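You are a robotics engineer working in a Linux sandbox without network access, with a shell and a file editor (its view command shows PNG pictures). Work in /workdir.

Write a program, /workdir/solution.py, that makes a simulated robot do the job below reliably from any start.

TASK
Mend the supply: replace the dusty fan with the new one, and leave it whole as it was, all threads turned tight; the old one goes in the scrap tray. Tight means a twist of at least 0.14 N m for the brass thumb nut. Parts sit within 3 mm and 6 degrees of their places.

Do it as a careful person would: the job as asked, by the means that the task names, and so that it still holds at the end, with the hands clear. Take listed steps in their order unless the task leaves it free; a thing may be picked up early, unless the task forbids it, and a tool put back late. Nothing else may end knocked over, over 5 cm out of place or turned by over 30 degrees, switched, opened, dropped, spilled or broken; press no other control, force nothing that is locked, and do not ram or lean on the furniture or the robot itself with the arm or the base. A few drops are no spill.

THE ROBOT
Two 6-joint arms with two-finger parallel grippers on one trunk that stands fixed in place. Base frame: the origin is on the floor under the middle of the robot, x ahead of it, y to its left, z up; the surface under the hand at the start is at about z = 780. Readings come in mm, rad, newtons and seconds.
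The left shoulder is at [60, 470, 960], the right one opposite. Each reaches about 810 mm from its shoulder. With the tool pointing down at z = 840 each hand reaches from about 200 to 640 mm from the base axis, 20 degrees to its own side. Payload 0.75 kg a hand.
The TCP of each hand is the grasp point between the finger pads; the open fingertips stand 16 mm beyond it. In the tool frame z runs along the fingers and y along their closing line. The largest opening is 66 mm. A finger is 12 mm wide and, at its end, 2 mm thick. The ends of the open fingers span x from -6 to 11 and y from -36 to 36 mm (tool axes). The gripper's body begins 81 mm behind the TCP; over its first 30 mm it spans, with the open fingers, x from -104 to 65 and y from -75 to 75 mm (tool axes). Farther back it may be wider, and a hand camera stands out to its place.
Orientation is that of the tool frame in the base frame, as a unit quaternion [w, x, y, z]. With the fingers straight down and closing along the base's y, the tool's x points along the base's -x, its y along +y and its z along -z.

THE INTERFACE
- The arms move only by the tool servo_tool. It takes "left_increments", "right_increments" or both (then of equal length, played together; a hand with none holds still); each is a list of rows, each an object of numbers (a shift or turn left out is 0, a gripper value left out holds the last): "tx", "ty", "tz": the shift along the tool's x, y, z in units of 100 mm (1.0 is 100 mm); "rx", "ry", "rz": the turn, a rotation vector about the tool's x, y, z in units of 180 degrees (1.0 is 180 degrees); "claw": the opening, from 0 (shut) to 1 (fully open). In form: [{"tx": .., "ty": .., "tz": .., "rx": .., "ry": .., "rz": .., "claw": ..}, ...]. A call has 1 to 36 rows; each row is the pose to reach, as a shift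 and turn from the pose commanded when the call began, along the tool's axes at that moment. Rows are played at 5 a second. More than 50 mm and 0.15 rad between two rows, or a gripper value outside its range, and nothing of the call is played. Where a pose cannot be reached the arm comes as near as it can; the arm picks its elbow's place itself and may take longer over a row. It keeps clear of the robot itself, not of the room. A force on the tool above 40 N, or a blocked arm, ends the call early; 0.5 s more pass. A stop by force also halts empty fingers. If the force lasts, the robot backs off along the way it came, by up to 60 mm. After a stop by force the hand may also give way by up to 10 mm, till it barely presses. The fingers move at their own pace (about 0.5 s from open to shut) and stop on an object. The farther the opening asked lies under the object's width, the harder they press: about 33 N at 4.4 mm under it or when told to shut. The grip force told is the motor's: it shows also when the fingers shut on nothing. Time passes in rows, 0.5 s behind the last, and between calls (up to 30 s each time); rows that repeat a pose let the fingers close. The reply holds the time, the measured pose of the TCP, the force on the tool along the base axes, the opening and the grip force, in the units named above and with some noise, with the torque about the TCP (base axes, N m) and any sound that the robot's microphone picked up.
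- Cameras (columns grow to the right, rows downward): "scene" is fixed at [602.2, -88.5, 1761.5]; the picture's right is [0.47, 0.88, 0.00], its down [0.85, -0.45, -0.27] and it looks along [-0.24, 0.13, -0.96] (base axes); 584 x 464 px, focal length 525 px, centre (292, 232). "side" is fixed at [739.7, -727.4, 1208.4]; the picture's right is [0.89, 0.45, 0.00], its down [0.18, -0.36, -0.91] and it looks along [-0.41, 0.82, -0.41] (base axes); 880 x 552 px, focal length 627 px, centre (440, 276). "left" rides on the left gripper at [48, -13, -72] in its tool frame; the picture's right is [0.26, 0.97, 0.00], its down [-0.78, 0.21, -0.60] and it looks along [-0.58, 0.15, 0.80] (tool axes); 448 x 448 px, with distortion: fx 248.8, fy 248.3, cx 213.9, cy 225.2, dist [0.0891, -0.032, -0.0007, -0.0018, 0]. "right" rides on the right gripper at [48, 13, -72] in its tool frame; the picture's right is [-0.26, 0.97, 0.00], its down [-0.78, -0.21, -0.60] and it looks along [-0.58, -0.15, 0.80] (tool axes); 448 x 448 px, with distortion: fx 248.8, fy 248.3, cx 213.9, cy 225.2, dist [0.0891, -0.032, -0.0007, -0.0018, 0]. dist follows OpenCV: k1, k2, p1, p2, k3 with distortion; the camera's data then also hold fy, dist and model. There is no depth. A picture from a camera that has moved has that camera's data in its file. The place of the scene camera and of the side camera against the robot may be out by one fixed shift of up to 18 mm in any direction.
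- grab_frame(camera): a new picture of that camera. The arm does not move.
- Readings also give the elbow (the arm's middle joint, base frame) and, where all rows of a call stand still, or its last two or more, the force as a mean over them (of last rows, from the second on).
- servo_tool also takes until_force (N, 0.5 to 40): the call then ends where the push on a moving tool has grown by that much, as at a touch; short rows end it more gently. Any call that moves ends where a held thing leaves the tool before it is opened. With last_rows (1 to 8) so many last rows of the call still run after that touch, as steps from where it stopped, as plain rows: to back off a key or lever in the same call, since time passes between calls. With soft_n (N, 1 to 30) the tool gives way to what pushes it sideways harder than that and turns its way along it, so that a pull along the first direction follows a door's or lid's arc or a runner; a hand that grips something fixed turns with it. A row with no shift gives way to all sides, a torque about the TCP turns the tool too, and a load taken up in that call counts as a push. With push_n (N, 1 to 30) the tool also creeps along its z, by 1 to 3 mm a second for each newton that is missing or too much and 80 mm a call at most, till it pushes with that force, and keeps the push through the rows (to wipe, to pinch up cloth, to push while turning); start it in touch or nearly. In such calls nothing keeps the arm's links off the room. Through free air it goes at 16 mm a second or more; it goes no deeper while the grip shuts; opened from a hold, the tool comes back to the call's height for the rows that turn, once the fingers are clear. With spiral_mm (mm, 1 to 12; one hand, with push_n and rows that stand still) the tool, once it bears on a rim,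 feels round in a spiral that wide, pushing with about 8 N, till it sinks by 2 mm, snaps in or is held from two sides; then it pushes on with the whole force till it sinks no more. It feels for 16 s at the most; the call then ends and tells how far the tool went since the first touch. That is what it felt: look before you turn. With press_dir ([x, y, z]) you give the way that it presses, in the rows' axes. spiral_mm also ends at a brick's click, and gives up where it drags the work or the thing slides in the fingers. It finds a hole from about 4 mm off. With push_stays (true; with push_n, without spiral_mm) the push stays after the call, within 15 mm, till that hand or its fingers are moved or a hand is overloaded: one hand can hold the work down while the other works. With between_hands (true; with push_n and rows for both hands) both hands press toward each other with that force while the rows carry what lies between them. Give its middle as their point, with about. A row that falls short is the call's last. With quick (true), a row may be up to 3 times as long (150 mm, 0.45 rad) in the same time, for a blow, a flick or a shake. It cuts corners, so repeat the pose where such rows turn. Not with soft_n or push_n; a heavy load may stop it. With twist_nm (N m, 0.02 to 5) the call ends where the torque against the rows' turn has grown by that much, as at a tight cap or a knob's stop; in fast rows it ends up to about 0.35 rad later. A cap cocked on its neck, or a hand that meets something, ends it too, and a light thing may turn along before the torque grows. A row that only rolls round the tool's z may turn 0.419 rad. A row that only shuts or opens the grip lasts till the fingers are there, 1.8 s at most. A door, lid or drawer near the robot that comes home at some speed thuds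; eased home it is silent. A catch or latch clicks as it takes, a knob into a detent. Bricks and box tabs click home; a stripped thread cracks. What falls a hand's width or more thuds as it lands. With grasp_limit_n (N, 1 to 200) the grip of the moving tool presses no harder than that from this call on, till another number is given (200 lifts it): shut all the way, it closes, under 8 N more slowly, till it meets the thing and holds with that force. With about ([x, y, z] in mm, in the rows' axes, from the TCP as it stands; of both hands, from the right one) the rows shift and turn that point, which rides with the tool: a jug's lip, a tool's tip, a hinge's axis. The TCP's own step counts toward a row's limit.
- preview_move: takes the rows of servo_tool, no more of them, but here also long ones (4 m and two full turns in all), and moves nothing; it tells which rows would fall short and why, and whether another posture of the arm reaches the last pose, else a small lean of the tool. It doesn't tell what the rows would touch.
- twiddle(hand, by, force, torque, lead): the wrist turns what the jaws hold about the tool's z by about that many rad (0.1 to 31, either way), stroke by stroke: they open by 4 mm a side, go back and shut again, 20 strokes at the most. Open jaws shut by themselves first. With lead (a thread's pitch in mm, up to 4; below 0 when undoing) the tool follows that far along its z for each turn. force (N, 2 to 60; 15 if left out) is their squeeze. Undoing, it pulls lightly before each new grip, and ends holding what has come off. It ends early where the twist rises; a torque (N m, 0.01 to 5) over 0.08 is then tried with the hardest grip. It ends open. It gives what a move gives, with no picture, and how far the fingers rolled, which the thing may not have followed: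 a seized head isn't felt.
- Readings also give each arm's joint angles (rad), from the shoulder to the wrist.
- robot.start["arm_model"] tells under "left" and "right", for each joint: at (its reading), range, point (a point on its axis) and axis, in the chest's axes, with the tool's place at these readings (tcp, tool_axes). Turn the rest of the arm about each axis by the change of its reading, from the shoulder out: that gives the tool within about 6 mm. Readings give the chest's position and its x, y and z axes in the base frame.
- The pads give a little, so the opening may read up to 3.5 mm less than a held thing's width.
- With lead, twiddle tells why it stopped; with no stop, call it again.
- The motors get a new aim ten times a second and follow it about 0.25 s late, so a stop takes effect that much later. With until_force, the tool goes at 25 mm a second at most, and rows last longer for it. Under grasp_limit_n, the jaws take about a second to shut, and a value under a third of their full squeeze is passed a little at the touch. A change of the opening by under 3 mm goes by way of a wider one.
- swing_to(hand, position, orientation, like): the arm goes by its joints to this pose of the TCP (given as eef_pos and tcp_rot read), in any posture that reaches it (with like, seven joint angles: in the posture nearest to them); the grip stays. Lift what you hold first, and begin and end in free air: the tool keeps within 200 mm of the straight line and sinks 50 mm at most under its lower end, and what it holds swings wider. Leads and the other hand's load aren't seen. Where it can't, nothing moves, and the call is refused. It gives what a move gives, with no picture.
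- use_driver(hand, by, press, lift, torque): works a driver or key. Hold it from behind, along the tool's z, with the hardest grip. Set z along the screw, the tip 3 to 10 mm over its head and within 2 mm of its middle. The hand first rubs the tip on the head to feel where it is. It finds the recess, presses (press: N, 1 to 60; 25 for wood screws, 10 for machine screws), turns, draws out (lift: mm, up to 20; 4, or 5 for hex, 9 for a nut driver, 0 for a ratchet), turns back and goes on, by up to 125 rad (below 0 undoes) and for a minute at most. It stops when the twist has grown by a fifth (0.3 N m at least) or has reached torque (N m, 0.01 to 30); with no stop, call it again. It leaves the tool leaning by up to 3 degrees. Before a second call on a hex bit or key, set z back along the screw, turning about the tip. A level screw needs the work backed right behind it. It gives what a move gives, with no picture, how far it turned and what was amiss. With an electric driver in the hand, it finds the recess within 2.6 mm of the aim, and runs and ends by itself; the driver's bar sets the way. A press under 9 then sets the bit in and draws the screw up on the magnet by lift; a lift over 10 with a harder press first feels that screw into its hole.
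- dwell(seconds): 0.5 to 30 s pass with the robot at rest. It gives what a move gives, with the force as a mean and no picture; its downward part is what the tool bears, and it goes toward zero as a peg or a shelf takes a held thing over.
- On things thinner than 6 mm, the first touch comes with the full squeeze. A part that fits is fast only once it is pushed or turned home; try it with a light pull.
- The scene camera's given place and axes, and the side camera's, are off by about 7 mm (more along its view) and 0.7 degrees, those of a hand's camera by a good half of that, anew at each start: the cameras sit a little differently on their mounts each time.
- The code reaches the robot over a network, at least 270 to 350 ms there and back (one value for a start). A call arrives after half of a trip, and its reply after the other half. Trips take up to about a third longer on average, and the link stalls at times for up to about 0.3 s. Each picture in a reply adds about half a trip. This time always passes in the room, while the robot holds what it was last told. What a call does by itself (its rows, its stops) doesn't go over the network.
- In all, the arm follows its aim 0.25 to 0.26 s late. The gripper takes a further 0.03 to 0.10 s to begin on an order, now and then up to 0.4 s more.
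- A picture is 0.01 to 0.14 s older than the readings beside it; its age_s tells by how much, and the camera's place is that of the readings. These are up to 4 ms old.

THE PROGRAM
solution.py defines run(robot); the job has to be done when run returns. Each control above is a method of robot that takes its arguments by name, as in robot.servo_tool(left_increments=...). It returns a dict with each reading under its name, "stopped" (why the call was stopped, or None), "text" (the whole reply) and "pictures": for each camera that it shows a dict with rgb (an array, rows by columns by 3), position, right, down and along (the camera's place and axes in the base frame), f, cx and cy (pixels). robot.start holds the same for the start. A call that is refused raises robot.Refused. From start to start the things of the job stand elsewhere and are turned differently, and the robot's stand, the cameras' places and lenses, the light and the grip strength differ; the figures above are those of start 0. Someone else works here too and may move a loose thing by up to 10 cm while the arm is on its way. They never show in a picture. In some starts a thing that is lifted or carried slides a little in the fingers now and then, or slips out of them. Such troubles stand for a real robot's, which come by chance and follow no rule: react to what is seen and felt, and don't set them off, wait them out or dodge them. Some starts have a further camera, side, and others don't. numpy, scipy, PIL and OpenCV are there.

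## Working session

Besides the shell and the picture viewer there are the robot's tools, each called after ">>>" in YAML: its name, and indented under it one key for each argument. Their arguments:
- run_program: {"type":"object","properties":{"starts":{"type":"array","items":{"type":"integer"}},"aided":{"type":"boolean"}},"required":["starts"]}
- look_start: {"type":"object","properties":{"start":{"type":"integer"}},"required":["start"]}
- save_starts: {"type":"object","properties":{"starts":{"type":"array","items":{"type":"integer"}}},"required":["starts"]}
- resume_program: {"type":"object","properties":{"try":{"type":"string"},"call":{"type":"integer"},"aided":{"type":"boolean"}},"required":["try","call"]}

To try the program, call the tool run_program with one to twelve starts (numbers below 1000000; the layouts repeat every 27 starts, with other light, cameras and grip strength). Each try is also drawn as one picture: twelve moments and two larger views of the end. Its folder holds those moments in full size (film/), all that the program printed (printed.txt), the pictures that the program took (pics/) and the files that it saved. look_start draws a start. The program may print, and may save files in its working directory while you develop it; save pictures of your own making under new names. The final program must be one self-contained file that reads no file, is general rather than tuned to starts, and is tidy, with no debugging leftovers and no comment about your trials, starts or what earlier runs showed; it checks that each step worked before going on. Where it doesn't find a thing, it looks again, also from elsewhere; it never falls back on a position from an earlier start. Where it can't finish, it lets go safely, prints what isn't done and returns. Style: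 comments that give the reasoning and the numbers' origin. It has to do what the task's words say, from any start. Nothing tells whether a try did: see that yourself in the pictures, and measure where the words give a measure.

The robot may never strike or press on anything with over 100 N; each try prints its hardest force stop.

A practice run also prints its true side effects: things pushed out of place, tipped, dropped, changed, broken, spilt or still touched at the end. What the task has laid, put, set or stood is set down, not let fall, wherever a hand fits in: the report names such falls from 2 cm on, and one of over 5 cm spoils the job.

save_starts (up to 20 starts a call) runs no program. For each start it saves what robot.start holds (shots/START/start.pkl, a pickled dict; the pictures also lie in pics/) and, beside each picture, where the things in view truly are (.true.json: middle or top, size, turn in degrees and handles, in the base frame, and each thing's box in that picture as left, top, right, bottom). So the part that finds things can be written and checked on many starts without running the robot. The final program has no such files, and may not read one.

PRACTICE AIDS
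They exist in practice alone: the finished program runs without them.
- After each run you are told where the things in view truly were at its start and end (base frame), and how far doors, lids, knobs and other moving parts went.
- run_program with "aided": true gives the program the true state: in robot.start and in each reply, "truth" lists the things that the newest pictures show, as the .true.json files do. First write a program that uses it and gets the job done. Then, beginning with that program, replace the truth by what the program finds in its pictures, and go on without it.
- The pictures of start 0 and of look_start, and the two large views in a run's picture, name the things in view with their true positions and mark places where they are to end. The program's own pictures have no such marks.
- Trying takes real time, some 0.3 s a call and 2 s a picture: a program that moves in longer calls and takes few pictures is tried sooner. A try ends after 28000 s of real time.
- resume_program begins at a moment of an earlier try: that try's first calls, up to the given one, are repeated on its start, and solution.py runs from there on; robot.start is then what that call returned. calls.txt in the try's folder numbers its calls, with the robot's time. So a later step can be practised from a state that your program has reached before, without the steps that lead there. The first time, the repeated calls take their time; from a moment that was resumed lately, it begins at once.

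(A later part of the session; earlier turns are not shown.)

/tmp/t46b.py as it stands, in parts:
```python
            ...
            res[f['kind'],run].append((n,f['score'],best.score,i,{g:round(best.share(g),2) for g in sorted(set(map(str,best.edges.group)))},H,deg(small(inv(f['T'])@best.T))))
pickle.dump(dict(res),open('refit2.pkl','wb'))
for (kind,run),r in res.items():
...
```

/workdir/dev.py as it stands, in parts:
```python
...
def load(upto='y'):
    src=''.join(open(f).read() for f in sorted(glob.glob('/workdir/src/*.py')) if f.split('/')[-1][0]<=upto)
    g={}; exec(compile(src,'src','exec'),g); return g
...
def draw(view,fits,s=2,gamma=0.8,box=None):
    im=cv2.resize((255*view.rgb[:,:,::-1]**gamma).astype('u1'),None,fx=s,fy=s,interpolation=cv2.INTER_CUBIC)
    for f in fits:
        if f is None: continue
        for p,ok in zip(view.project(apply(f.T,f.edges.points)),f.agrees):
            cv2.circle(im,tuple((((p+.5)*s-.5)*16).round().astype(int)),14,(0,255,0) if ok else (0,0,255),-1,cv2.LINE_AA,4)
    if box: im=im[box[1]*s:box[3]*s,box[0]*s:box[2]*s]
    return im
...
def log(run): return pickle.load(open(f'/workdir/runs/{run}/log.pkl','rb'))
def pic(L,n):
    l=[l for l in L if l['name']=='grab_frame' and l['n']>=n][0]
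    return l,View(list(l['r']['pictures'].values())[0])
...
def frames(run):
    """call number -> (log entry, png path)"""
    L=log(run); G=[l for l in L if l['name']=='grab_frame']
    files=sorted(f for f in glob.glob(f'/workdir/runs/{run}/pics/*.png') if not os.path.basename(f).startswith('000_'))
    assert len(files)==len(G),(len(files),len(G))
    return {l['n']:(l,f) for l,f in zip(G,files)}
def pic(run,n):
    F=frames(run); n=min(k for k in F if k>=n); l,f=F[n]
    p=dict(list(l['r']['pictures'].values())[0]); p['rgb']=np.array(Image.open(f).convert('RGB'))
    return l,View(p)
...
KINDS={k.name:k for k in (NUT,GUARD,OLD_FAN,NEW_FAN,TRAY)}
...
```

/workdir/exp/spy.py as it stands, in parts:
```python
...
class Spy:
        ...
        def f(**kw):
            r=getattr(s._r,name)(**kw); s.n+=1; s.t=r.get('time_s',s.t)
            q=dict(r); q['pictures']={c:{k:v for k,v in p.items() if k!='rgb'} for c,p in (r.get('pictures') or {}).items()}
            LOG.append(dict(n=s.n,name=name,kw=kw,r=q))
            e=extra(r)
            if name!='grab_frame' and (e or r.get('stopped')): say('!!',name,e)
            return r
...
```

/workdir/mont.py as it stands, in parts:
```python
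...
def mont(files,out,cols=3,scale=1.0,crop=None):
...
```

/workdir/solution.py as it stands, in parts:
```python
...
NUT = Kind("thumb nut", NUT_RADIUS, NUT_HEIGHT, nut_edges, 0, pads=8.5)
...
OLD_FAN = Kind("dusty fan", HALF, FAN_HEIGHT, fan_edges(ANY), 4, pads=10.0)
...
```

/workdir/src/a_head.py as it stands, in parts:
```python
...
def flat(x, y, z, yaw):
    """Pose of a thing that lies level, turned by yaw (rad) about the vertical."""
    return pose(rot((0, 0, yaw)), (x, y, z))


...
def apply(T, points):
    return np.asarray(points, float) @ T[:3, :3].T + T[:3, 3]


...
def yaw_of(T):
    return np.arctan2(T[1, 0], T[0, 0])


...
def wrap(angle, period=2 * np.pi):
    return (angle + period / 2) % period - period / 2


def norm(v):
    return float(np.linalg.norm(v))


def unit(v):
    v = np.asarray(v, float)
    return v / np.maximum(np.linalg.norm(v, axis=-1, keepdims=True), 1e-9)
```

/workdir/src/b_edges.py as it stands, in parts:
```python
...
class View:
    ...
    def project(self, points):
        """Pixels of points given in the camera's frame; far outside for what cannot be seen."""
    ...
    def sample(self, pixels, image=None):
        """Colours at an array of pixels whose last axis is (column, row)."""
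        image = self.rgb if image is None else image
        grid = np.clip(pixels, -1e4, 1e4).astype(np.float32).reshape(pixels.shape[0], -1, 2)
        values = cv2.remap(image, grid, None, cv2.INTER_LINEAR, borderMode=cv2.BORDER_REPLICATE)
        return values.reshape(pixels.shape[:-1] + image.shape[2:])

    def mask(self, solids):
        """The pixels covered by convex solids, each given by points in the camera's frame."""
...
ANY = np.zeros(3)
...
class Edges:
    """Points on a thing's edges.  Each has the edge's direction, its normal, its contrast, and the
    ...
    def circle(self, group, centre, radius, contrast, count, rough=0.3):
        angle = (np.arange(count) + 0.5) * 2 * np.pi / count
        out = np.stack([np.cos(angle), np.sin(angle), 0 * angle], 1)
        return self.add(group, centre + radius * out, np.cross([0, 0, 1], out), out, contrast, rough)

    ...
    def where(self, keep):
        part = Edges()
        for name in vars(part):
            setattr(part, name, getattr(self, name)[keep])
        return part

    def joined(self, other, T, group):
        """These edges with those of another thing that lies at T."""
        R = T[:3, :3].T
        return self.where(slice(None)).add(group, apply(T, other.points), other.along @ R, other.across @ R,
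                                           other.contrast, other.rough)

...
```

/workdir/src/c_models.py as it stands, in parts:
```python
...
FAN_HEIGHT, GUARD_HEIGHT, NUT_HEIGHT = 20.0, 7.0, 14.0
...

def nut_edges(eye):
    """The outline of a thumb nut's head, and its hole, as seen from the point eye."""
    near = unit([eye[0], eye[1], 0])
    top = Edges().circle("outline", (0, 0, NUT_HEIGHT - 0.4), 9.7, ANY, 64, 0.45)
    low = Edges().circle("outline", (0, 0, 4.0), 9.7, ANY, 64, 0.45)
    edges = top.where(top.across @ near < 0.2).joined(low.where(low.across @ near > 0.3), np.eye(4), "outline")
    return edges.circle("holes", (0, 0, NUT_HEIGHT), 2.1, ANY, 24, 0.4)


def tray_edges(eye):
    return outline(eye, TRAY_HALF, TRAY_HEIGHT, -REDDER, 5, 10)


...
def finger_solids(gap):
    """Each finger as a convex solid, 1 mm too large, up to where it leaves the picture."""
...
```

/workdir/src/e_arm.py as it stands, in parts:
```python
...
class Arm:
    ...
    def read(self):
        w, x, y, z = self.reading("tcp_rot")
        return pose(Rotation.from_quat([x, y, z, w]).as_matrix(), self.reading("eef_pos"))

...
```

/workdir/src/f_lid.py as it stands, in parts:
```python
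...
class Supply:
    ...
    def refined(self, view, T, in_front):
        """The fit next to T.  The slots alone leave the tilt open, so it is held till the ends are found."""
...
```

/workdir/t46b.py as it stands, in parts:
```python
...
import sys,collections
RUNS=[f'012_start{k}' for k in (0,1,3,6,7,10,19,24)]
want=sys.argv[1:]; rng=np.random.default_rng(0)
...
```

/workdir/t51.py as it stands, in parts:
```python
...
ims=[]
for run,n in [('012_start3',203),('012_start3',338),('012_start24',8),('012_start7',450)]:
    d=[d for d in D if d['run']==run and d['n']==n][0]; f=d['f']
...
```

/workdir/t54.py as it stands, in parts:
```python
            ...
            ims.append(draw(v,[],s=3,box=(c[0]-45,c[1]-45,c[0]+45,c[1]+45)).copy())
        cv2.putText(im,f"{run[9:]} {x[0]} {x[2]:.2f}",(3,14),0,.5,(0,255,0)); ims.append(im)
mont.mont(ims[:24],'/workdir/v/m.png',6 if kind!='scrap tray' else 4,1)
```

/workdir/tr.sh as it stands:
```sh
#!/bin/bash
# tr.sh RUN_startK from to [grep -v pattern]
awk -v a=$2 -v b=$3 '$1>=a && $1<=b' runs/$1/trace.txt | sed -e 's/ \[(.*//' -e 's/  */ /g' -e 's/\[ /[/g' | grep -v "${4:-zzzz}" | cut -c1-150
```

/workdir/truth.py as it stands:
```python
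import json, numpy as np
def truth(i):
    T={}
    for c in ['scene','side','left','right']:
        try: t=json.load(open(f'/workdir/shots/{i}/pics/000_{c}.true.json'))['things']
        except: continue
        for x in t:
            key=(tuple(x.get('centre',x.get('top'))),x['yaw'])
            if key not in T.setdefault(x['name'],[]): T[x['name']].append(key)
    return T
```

View /workdir/v/m.png

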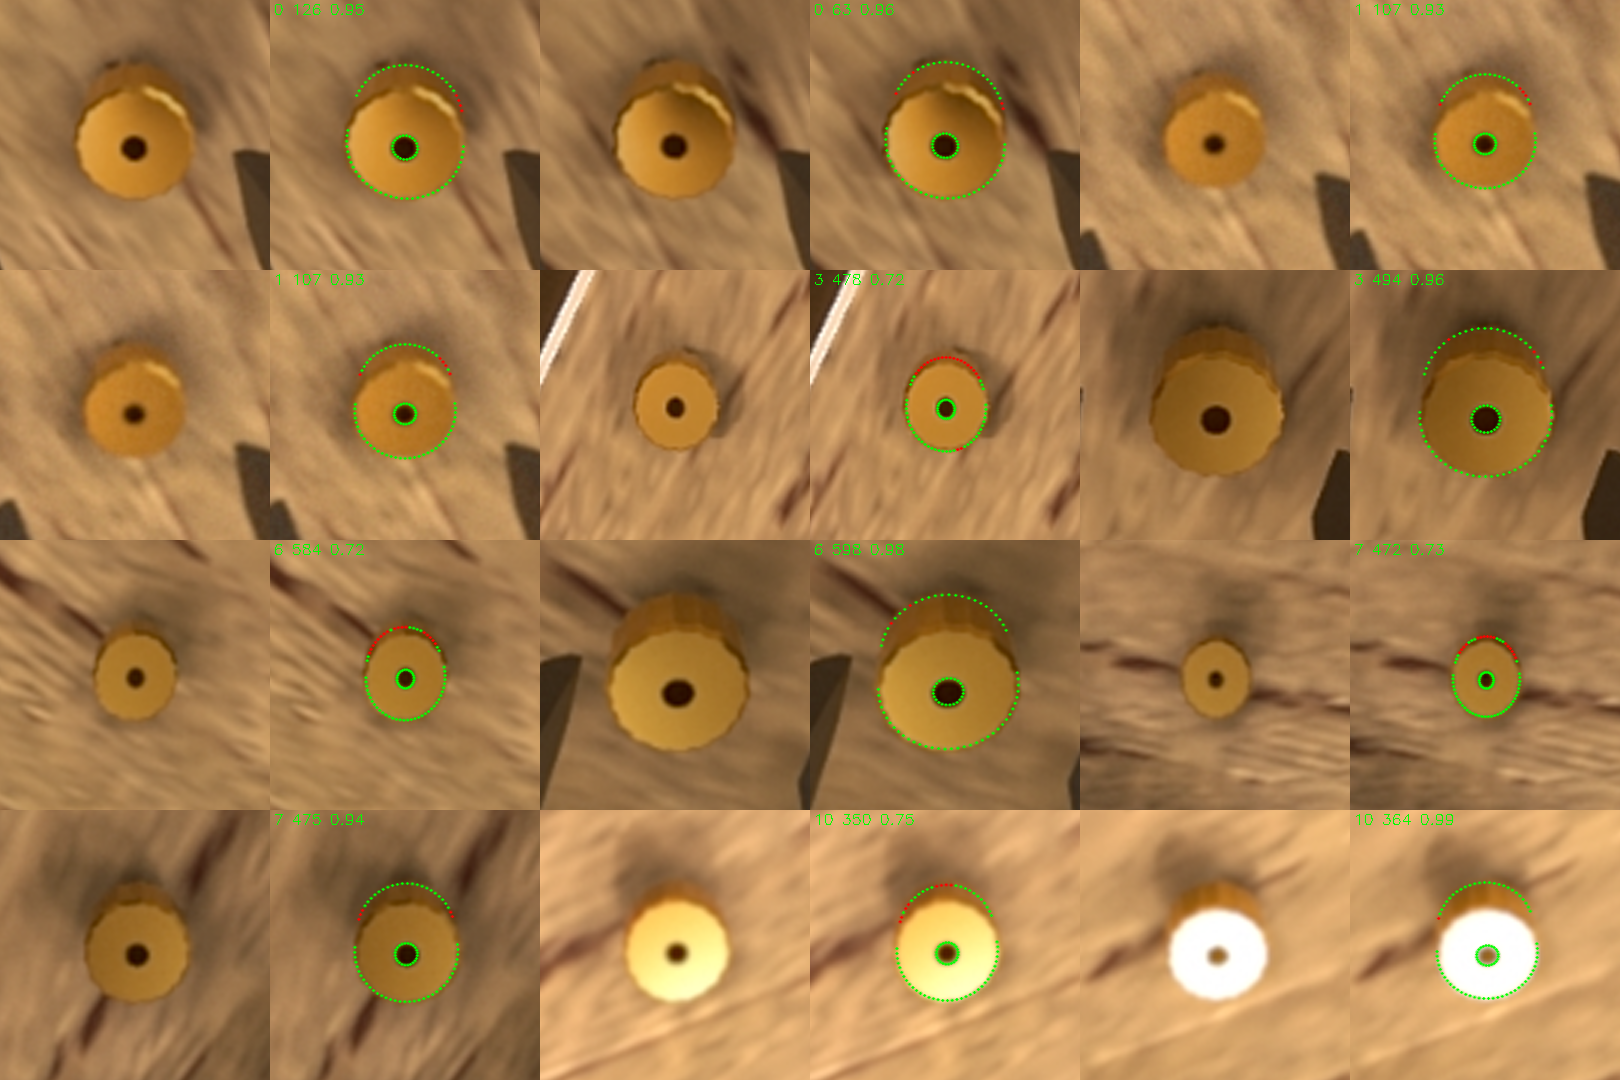

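```bash
cd /workdir && python3 - <<'E'
import re
s=open('src/c_models.py').read()
old=s[s.index('def nut_edges(eye):'):s.index('def tray_edges')]
new='''def nut_edges(eye):
    """The outline of a thumb nut's head, and its hole, as seen from the point eye.  From nearly
    straight above, the wall is a mere sliver, and the top's rim is the outline all round."""
    edges = Edges().circle("outline", (0, 0, NUT_HEIGHT - 0.4), 9.7, ANY, 64, 0.45)
    if norm(eye[:2]) > 0.25 * eye[2]:
        near, low = unit([eye[0], eye[1], 0]), Edges().circle("outline", (0, 0, 4.0), 9.7, ANY, 64, 0.45)
        edges = edges.where(edges.across @ near < 0.2).joined(low.where(low.across @ near > 0.3), np.eye(4), "outline")
    return edges.circle("holes", (0, 0, NUT_HEIGHT), 2.1, ANY, 24, 0.4)


'''
open('src/c_models.py','w').write(s.replace(old,new))
E
export OMP_NUM_THREADS=1; python3 t46b.py 'thumb nut' 'held thumb nut' | grep -v groups | grep -v held | cut -c1-170; ./tr.sh 012_start7 489 531 'held' | cut -c1-120
cat > t55.py <<'E'
from dev import *
R=pickle.load(open('refit2.pkl','rb'))
ims=[];run='012_start7';k='held thumb nut'
for x in R[k,run]:
    if not 499<=x[0]<=521: continue
    l,v=pic(run,x[0]); f=[f for f in l['fits'] if f['kind']==k][0]
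    T=f['mount']@x[5]
    hidden=v.mask([apply(f['mount'],s) for s in finger_solids(f['gap'])])
    fit=NUT.refined(v,T,hidden,(.01,)*6,T)
    c=v.project(apply(f['mount'],[[0,0,8]]))[0].round().astype(int)
    im=draw(v,[fit],s=4,box=(c[0]-50,c[1]-55,c[0]+50,c[1]+40),gamma=.6).copy()
    cv2.putText(im,f"{x[0]} {x[2]:.2f}",(3,14),0,.5,(0,255,0)); ims.append(im)
mont.mont(ims,'/workdir/v/m.png',4,1)
E
python3 t55.py
```

```text
thumb nut 0 2 old [0.9  0.91] new [0.95 0.95 0.96] searched 0 worst 126 [1.0, 0.94] d [ 0.1 -0.  -0.4  0.6  0.8 -0. ]
thumb nut 1 1 old [0.91 0.91] new [0.93 0.93 0.93] searched 0 worst 107 [1.0, 0.9] d [ 0.7 -0.1 -1.6  0.8  0.3 -0. ]
thumb nut 3 19 old [0.74 0.92] new [0.92 0.96 0.98] searched 0 worst 164 [1.0, 0.89] d [ 0.   0.  -0.1  0.  -0.5 -0. ]
thumb nut 6 26 old [0.8  0.97] new [0.73 0.92 0.99] searched 1 worst 596 [1.0, 0.65] d [-1.   3.2  4.1  1.3  0.3  0. ]
thumb nut 7 13 old [0.81 0.92] new [0.85 0.9  0.95] searched 0 worst 566 [1.0, 0.81] d [ 0.   0.  -0.3  0.4 -0.7  0. ]
thumb nut 10 21 old [0.73 0.8 ] new [0.75 0.9  0.99] searched 0 worst 350 [1.0, 0.66] d [ 0.   0.  -0.2  0.1 -0.5  0. ]
thumb nut 19 20 old [0.77 0.91] new [0.77 0.79 0.96] searched 0 worst 140 [1.0, 0.69] d [ 0.6 -0.1 -0.3 -0.2 -1.   0. ]
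thumb nut 24 20 old [0.74 0.95] new [0.72 0.75 1.  ] searched 1 worst 422 [1.0, 0.63] d [ 0.2 -0.1 -0.1 -0.2 -0.8  0. ]
 489 836.4 move l [386. 113. 920.] miss [1.8 -0.5 2.5 -0.3 0. 0.3] slack 79 lead [-45 -15]
 490 838.2 move l [386. 113. 907.] miss [0.7 -0.2 3.6 -0.4 -0.4 0.3] slack 85 lead [-40 -9]
 491 838.2 lid 0.94 tcp [6. -20.3 80.4] tilt 1.6 at [408. 111.] -111 err [-0.8 -2.9 -4.3]
 491 838.2 on lid [6.65 -19.01 60.58] rot [0.3 -1.7]
 492 841.1 move l [387. 114. 891.] miss [-1.2 1.2 -1.4 -0. 0.2 -0.2] slack 89 lead [-40 -9]
 493 841.1 lid 0.93 tcp [2.5 -22.6 59. ] tilt 0.2 at [408. 110.] -111 err [-1.2 -3. -4.5]
 493 841.1 on lid [3.25 -21.9 39.12] rot [-0.1 -0. ]
 494 843.4 correct [1.6 -2.8 -1.1 0.1 -0. -0. ]
 495 843.4 lid 0.94 tcp [4.8 -20.6 58.5] tilt 0.7 at [408. 110.] -111 err [-0.7 -3. -4.4]
 495 843.4 on lid [5.68 -19.62 38.64] rot [-0.5 -0.8]
 495 843.4 aligned
 496 845.7 tap 7.6 -> 4.8
 497 845.7 lid 0.93 tcp [4.5 -21. 53.4] tilt 0.4 at [408. 110.] -111 err [-1. -3.1 -4.5]
 497 845.7 on lid [5.65 -20.07 33.07] rot [-1.7 -1.8]
 498 847.9 tap 2.1 -> -0.3
 499 847.9 lid 0.93 tcp [4.5 -21. 53.8] tilt 0.4 at [408. 110.] -111 err [-0.9 -3.1 -4.4]
 499 847.9 on lid [5.63 -20.04 33.44] rot [-1.9 -2. ]
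 500 850.1 tap -5.6 -> -9.3
 501 850.1 lid 0.94 tcp [6.8 -21.3 63.3] tilt 1.0 at [408. 111.] -111 err [-0.7 -3.1 -4.5]
 501 850.1 on lid [8.04 -20.13 42.94] rot [-2.3 -2.6]
 502 852.8 move l [388. 113. 888.] miss [0.1 -0.6 1.6 -0.2 -0.2 -0.1] slack 79 lead [-39 -8]
 503 852.8 lid 0.93 tcp [5.3 -19.5 58.7] tilt 2.2 at [408. 110.] -111 err [-2. -3.2 -4.4]
 503 852.8 on lid [5.82 -19.2 38.28] rot [-0.2 -0.2]
 504 855.1 correct [-0.1 0.7 -0.3 0.3 0.1 -0. ]
 505 855.1 lid 0.94 tcp [5.4 -19.4 59.1] tilt 2.2 at [408. 110.] -111 err [-2. -3.2 -4.4]
 505 855.1 on lid [5.9 -19.02 38.62] rot [-0.2 -0.2]
 506 857.3 correct [-0.2 0.8 -0.6 0.3 0.1 0. ]
 507 857.3 lid 0.94 tcp [5.3 -19.4 59.2] tilt 2.2 at [408. 110.] -111 err [-2. -3.2 -4.4]
 507 857.3 on lid [5.83 -19.07 38.74] rot [-0.2 -0.2]
 508 859.6 correct [-0.2 0.7 -0.7 0.3 0.1 -0. ]
 509 859.6 lid 0.93 tcp [4.3 -20.9 59.7] tilt 2.7 at [408. 110.] -111 err [-2.2 -3.1 -4.4]
 509 859.6 on lid [4.74 -20.67 39.24] rot [0.1 0.2]
 510 861.9 correct [0.9 -0.9 -1.2 -0.2 -0.2 -0. ]
 511 861.9 lid 0.94 tcp [4.3 -20.7 59.9] tilt 2.7 at [408. 110.] -111 err [-2.1 -3.2 -4.4]
 511 861.9 on lid [4.73 -20.52 39.46] rot [0.1 0.2]
 512 864.1 correct [0.8 -0.9 -1.5 -0.1 -0.1 -0. ]
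 513 864.1 lid 0.93 tcp [5. -19.6 58.4] tilt 2.2 at [408. 110.] -111 err [-1.8 -3.2 -4.3]
 513 864.1 on lid [5.49 -19.07 38.28] rot [0. -0.3]
 513 864.1 aligned
 514 866.4 tap 7.3 -> 2.9
 515 866.4 lid 0.93 tcp [4.6 -20.5 55.2] tilt 2.7 at [408. 110.] -111 err [-2.1 -3.3 -4.3]
 515 866.4 on lid [5.01 -20.29 34.83] rot [0.1 -0.1]
 516 868.6 tap 3.8 -> -0.4
 517 868.6 lid 0.93 tcp [4.6 -20.6 55.5] tilt 2.8 at [408. 110.] -111 err [-2.2 -3.2 -4.4]
 517 868.6 on lid [4.92 -20.54 35.13] rot [0.7 0.6]
 518 870.9 tap -3.9 -> -4.1
 519 870.9 lid 0.94 tcp [5.1 -19.6 59.9] tilt 2.3 at [408. 110.] -111 err [-1.9 -3.1 -4.4]
 519 870.9 on lid [5.49 -19.37 39.52] rot [0.5 0.1]
 520 873.2 correct [1. 0.2 -1.5 -0.5 0.1 -0. ]
 521 873.2 lid 0.93 tcp [3. -17.6 58. ] tilt 2.2 at [408. 110.] -111 err [-1.8 -3.2 -4.4]
 521 873.2 on lid [3.4 -17.25 37.59] rot [0.5 -0.1]
 522 875.4 correct [-1.9 -0.8 0.4 -0.4 0.2 -0. ]
 523 875.4 lid 0.94 tcp [4.3 -18.4 58.1] tilt 2.1 at [408. 110.] -111 err [-2. -3.3 -4.3]
 523 875.4 on lid [4.79 -18.03 37.69] rot [0.4 -0. ]
 524 877.7 correct [-0.7 0.2 0.3 -0.3 0.2 -0. ]
 525 877.7 lid 0.94 tcp [4.8 -19. 57.9] tilt 2.2 at [408. 110.] -111 err [-1.9 -3.2 -4.4]
 525 877.7 on lid [5.21 -18.75 37.44] rot [0.1 -0.2]
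 525 877.7 aligned
 526 880.0 tap 6.4 -> 2.2
 527 880.0 lid 0.93 tcp [4.4 -20.6 55.3] tilt 2.8 at [409. 110.] -111 err [-2.3 -3.1 -4.4]
 527 880.0 on lid [4.76 -20.44 34.83] rot [0.3 0.3]
 528 882.1 tap 3.8 -> 2.7
 529 882.1 lid 0.94 tcp [5.1 -20. 52.9] tilt 2.8 at [408. 110.] -111 err [-2. -3.2 -4.4]
 529 882.1 on lid [5.51 -19.79 32.46] rot [-0. 0.]
 530 886.9 rolled 2.79 gap 18.9 M [-0.3 -0.27 0. ]
 531 891.1 rolled -2.79 gap 31.9 M [0.03 0.13 0.02]
```

View /workdir/v/m.png

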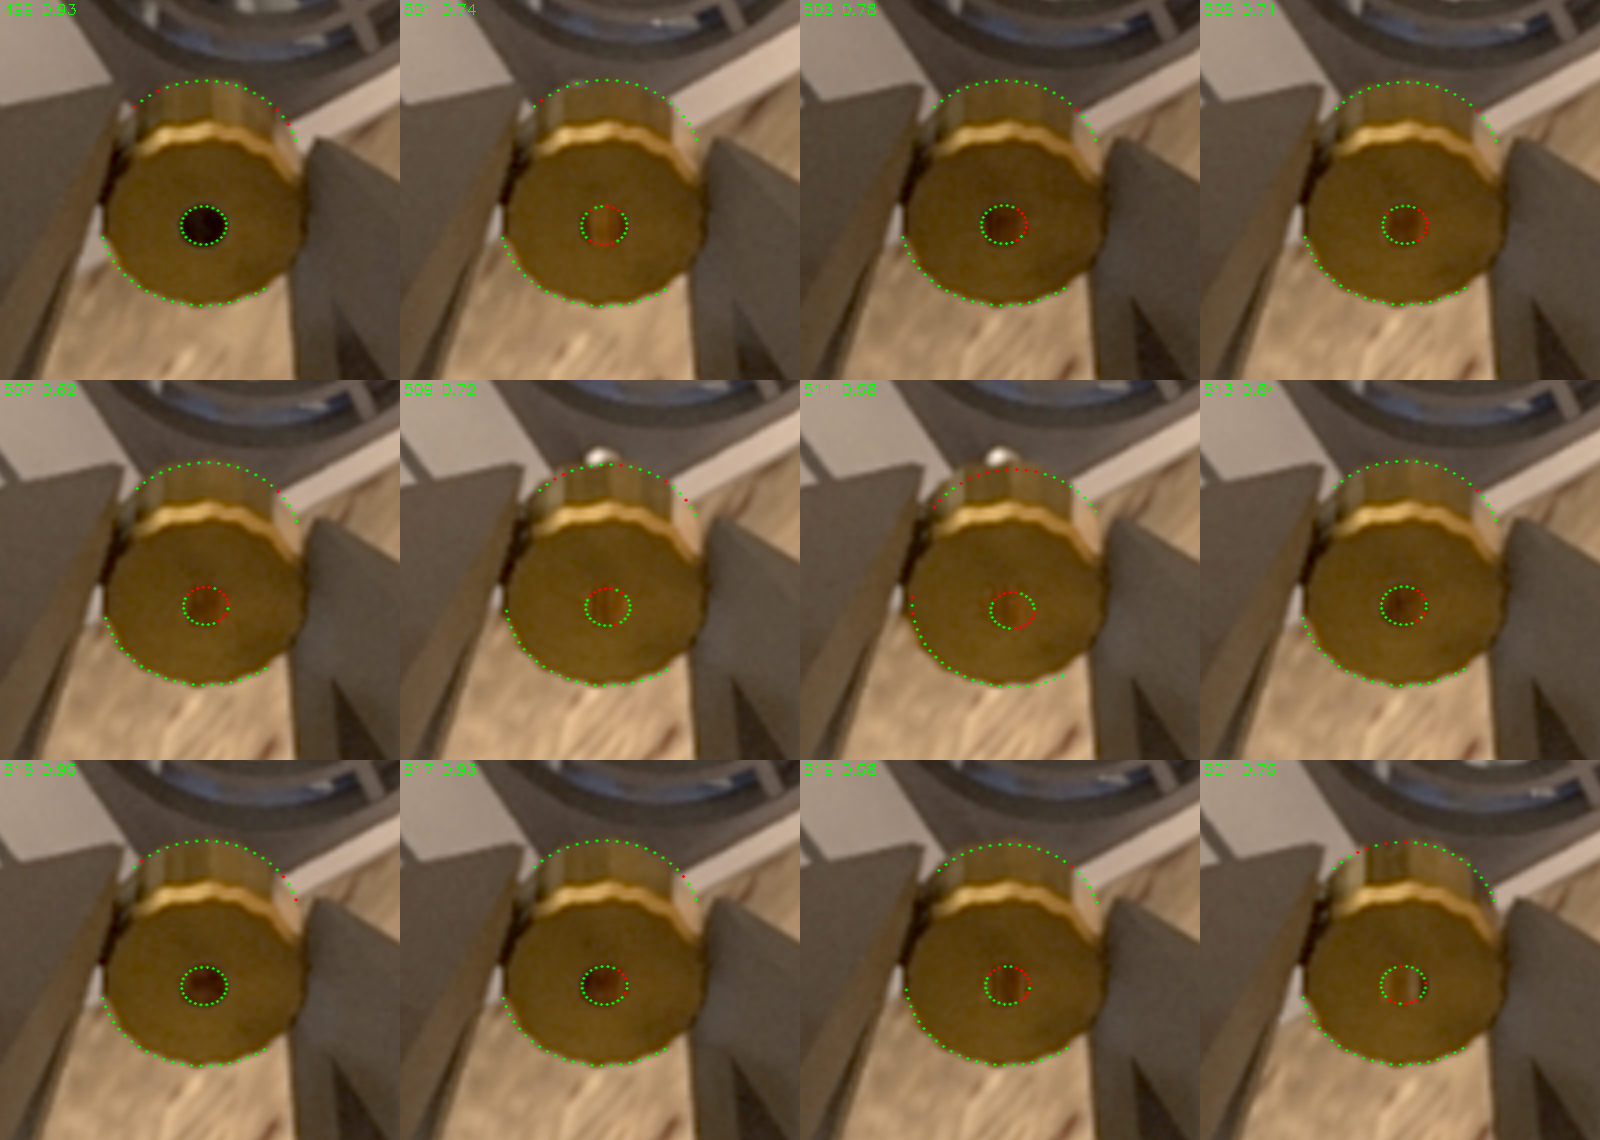

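```bash
cd /workdir && cat > t56.py <<'E'
# label dataset: rectified hubs of old (reference) and new fans with their true quarter turn
from dev import *
RUNS=[f'012_start{k}' for k in (0,1,3,6,7,10,19,24)]
def hub(v,T,half=10.5,s=4):
    x,y=np.meshgrid(*[np.linspace(-half,half,int(2*half*s)+1)]*2)
    return v.sample(v.project(apply(T,np.stack([x,y,0*x+19.5],-1))))
D={}
for run in RUNS:
    refs=[];news=[]
    for n,(l,_) in sorted(frames(run).items()):
        for f in l.get('fits',[]):
            if f['kind'] not in ('held dusty fan','new fan','held new fan') or f['score']<0.6: continue
            l,v=pic(run,n); k=KINDS[f['kind'].replace('held ','')]
            hidden=v.mask([apply(f['mount'],s) for s in finger_solids(f['gap'])])
            fit=k.refined(v,f['T'],hidden,(3,3,3,3,3,2),f['T'])
            tr=[t for t in l['r'].get('truth',[]) if t['name'].endswith(k.name) and 'centre' in t]
            if not tr: continue
            W=v.given@fit.T; q=int(np.round(wrap(np.radians(tr[0]['yaw'])-yaw_of(W))/(np.pi/2)))%4
            T=fit.T@flat(0,0,0,q*np.pi/2)
            (refs if k is OLD_FAN else news).append((n,v.f[0]/T[2,3],hub(v,T),q))
    D[run]=(refs,news)
pickle.dump(D,open('labels.pkl','wb'))
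ims=[]
for run,(refs,news) in D.items():
    print(run,len(refs),len(news),[r[3] for r in refs],[r[3] for r in news])
    news=sorted(news,key=lambda r:r[1]); pick=refs[:2]+refs[-1:]+[news[int(i)] for i in np.linspace(0,len(news)-1,11)]
    for r in pick:
        im=cv2.resize((255*r[2][::-1,:,::-1]).astype('u1'),None,fx=1.5,fy=1.5).copy(); cv2.putText(im,f'{r[0]} {r[1]:.1f}',(2,10),0,.35,(0,255,0)); ims.append(im)
mont.mont(ims,'/workdir/v/m.png',14,1)
E
OMP_NUM_THREADS=1 python3 t56.py
```

```text
012_start0 5 31 [0, 0, 0, 0, 0] [2, 0, 0, 0, 0, 0, 0, 0, 0, 0, 0, 0, 0, 0, 0, 0, 0, 0, 0, 0, 0, 0, 0, 0, 0, 0, 0, 0, 0, 0, 0]
012_start1 5 136 [0, 0, 0, 0, 0] [1, 0, 0, 0, 0, 0, 0, 0, 0, 0, 0, 0, 0, 0, 0, 0, 0, 0, 0, 0, 0, 0, 0, 0, 0, 0, 0, 0, 0, 0, 0, 0, 0, 0, 0, 0, 0, 0, 0, 0, 0, 0, 0, 0, 0, 0, 0, 0, 0, 0, 0, 0, 0, 0, 0, 0, 0, 0, 0, 0, 0, 0, 0, 0, 0, 0, 0, 0, 0, 0, 0, 0, 0, 0, 0, 0, 0, 0, 0, 0, 0, 0, 0, 0, 0, 0, 0, 0, 0, 0, 0, 0, 0, 0, 0, 0, 0, 0, 0, 0, 0, 0, 0, 0, 0, 0, 0, 0, 0, 0, 0, 0, 0, 0, 0, 0, 0, 0, 0, 0, 0, 0, 0, 0, 0, 0, 0, 0, 0, 0, 0, 0, 0, 0, 0, 0]
012_start3 6 32 [0, 0, 0, 0, 0, 0] [2, 0, 0, 0, 0, 0, 0, 0, 0, 0, 0, 0, 0, 0, 0, 0, 0, 0, 0, 0, 0, 0, 0, 0, 0, 0, 0, 0, 0, 0, 0, 0]
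012_start6 5 41 [0, 0, 0, 0, 0] [3, 0, 0, 2, 2, 2, 2, 2, 2, 2, 2, 2, 2, 2, 2, 2, 2, 2, 2, 2, 2, 2, 2, 2, 0, 0, 0, 0, 0, 0, 0, 0, 0, 0, 0, 0, 0, 0, 0, 0, 0]
012_start7 6 32 [0, 0, 0, 0, 0, 0] [0, 0, 0, 0, 0, 0, 0, 0, 0, 0, 0, 0, 0, 0, 0, 0, 0, 0, 0, 0, 0, 0, 0, 0, 0, 0, 0, 0, 0, 0, 0, 0]
012_start10 5 33 [0, 0, 0, 0, 0] [3, 0, 0, 0, 0, 0, 0, 0, 0, 0, 0, 0, 0, 0, 0, 0, 0, 0, 0, 0, 0, 0, 0, 0, 0, 0, 0, 0, 0, 0, 0, 0, 0]
012_start19 6 35 [0, 0, 0, 0, 0, 0] [2, 0, 0, 0, 0, 0, 0, 0, 0, 0, 0, 0, 0, 0, 0, 0, 0, 0, 0, 0, 0, 0, 0, 0, 0, 0, 0, 0, 0, 0, 0, 0, 0, 0, 0]
012_start24 8 23 [0, 0, 0, 0, 0, 0, 0, 0] [3, 3, 0, 0, 0, 0, 0, 0, 0, 0, 0, 0, 0, 0, 0, 0, 0, 0, 0, 0, 0, 0, 0]
```

View /workdir/v/m.png

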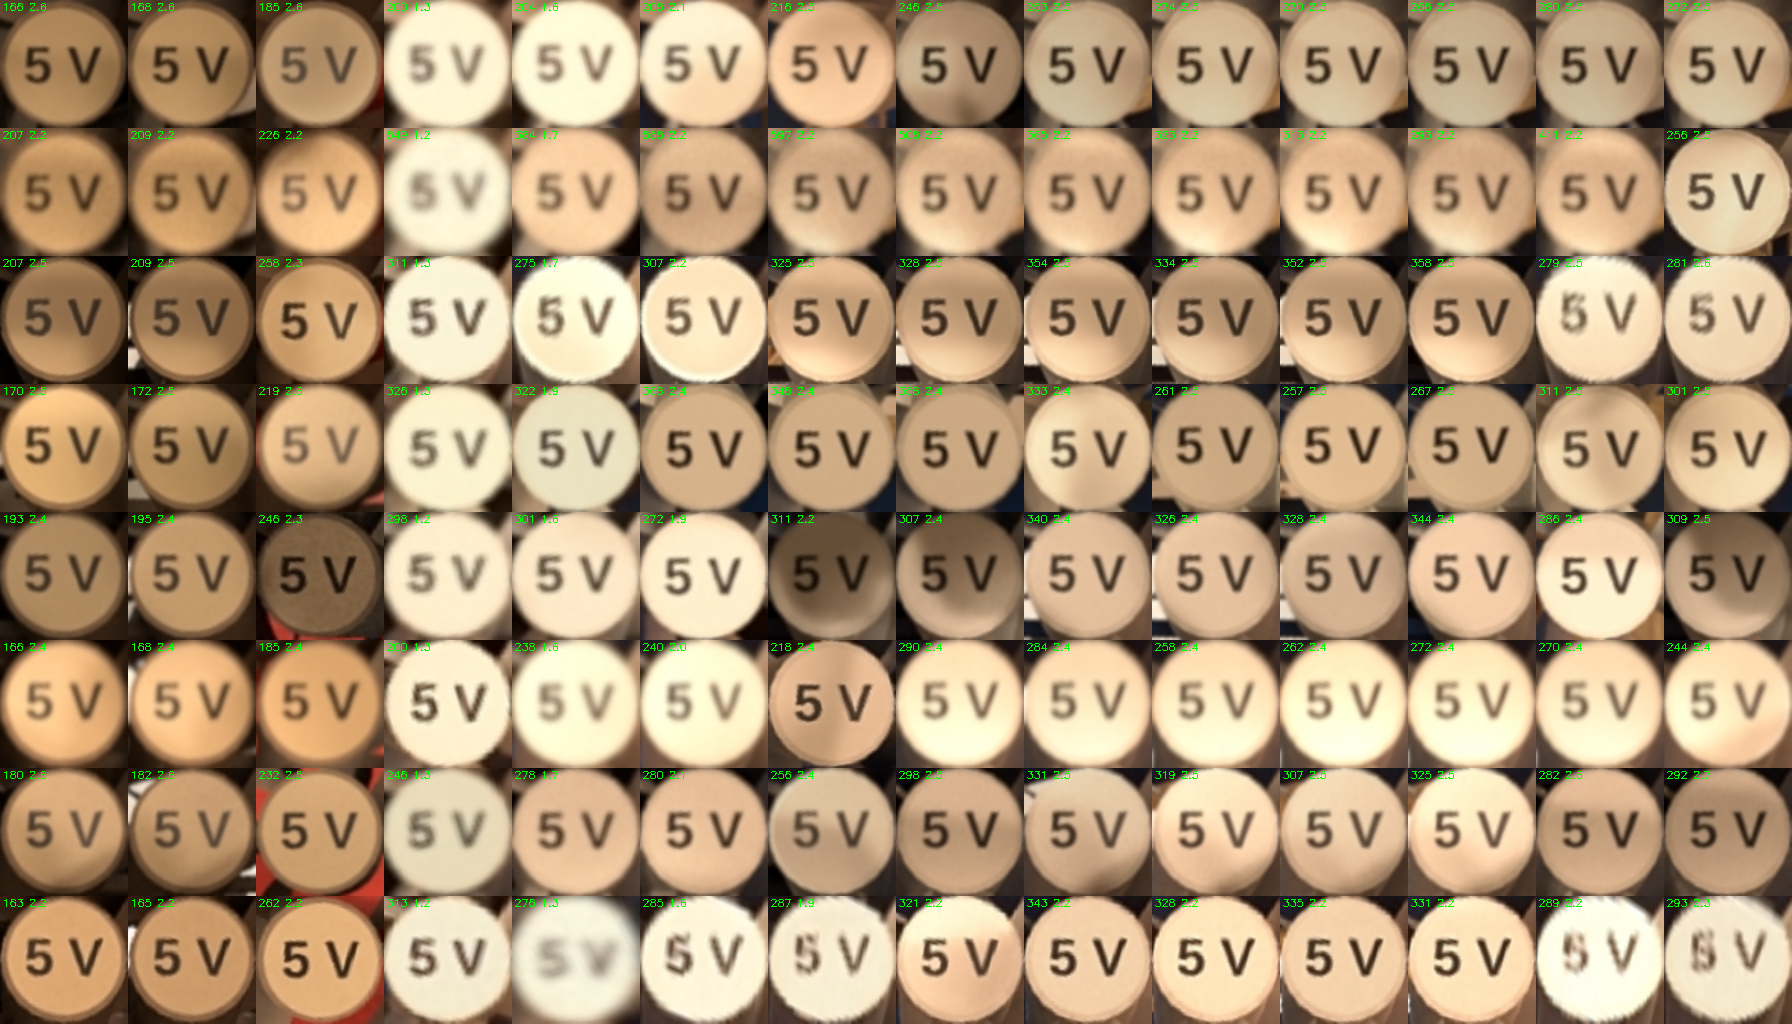

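```bash
cd /workdir && cat > t57.py <<'E'
from dev import *
D=pickle.load(open('labels.pkl','rb'))
def ink(rgb,k,hp):
    g=np.log(rgb.mean(2)+0.02); n=g.shape[0]; x,y=np.meshgrid(*[np.linspace(-10.5,10.5,n)]*2)
    i=cv2.morphologyEx(g,cv2.MORPH_BLACKHAT,np.ones((k,k)))*(np.hypot(x,y)<8.3)
    return (i-cv2.GaussianBlur(i,(0,0),hp) if hp else i).astype('f4')
for k,hp in ((11,0),(15,0),(11,5),(11,3),(15,4)):
    out=[]
    for run,(refs,news) in D.items():
        ref=ink(refs[0][2],k,hp)[4:-4,4:-4]
        for n,px,h,q in news:
            i=ink(h,k,hp); s=[cv2.matchTemplate(np.ascontiguousarray(np.rot90(i,j)),ref,cv2.TM_CCOEFF_NORMED).max() for j in range(4)]
            out.append((px,s[0],max(s[1:]),s[0]-max(s[1:])))
    o=np.array(out)
    print(k,hp,'far',np.percentile(o[o[:,0]<1.5,3],[0,10,50]).round(2),'near',np.percentile(o[o[:,0]>=1.5,3],[0,10,50]).round(2),'right',np.percentile(o[:,1],[0,10,50]).round(2),'wrong',np.percentile(o[:,2],[50,100]).round(2))
E
python3 t57.py
```

```text
11 0 far [0.19 0.23 0.3 ] near [0.27 0.31 0.35] right [0.76 0.95 0.98] wrong [0.63 0.68]
15 0 far [0.17 0.19 0.27] near [0.24 0.28 0.33] right [0.77 0.95 0.98] wrong [0.65 0.71]
11 5 far [0.25 0.4  0.5 ] near [0.46 0.5  0.55] right [0.56 0.92 0.97] wrong [0.41 0.48]
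11 3 far [0.24 0.42 0.52] near [0.47 0.53 0.59] right [0.47 0.9  0.97] wrong [0.36 0.45]
15 4 far [0.28 0.39 0.49] near [0.44 0.5  0.56] right [0.53 0.92 0.97] wrong [0.4  0.49]
```

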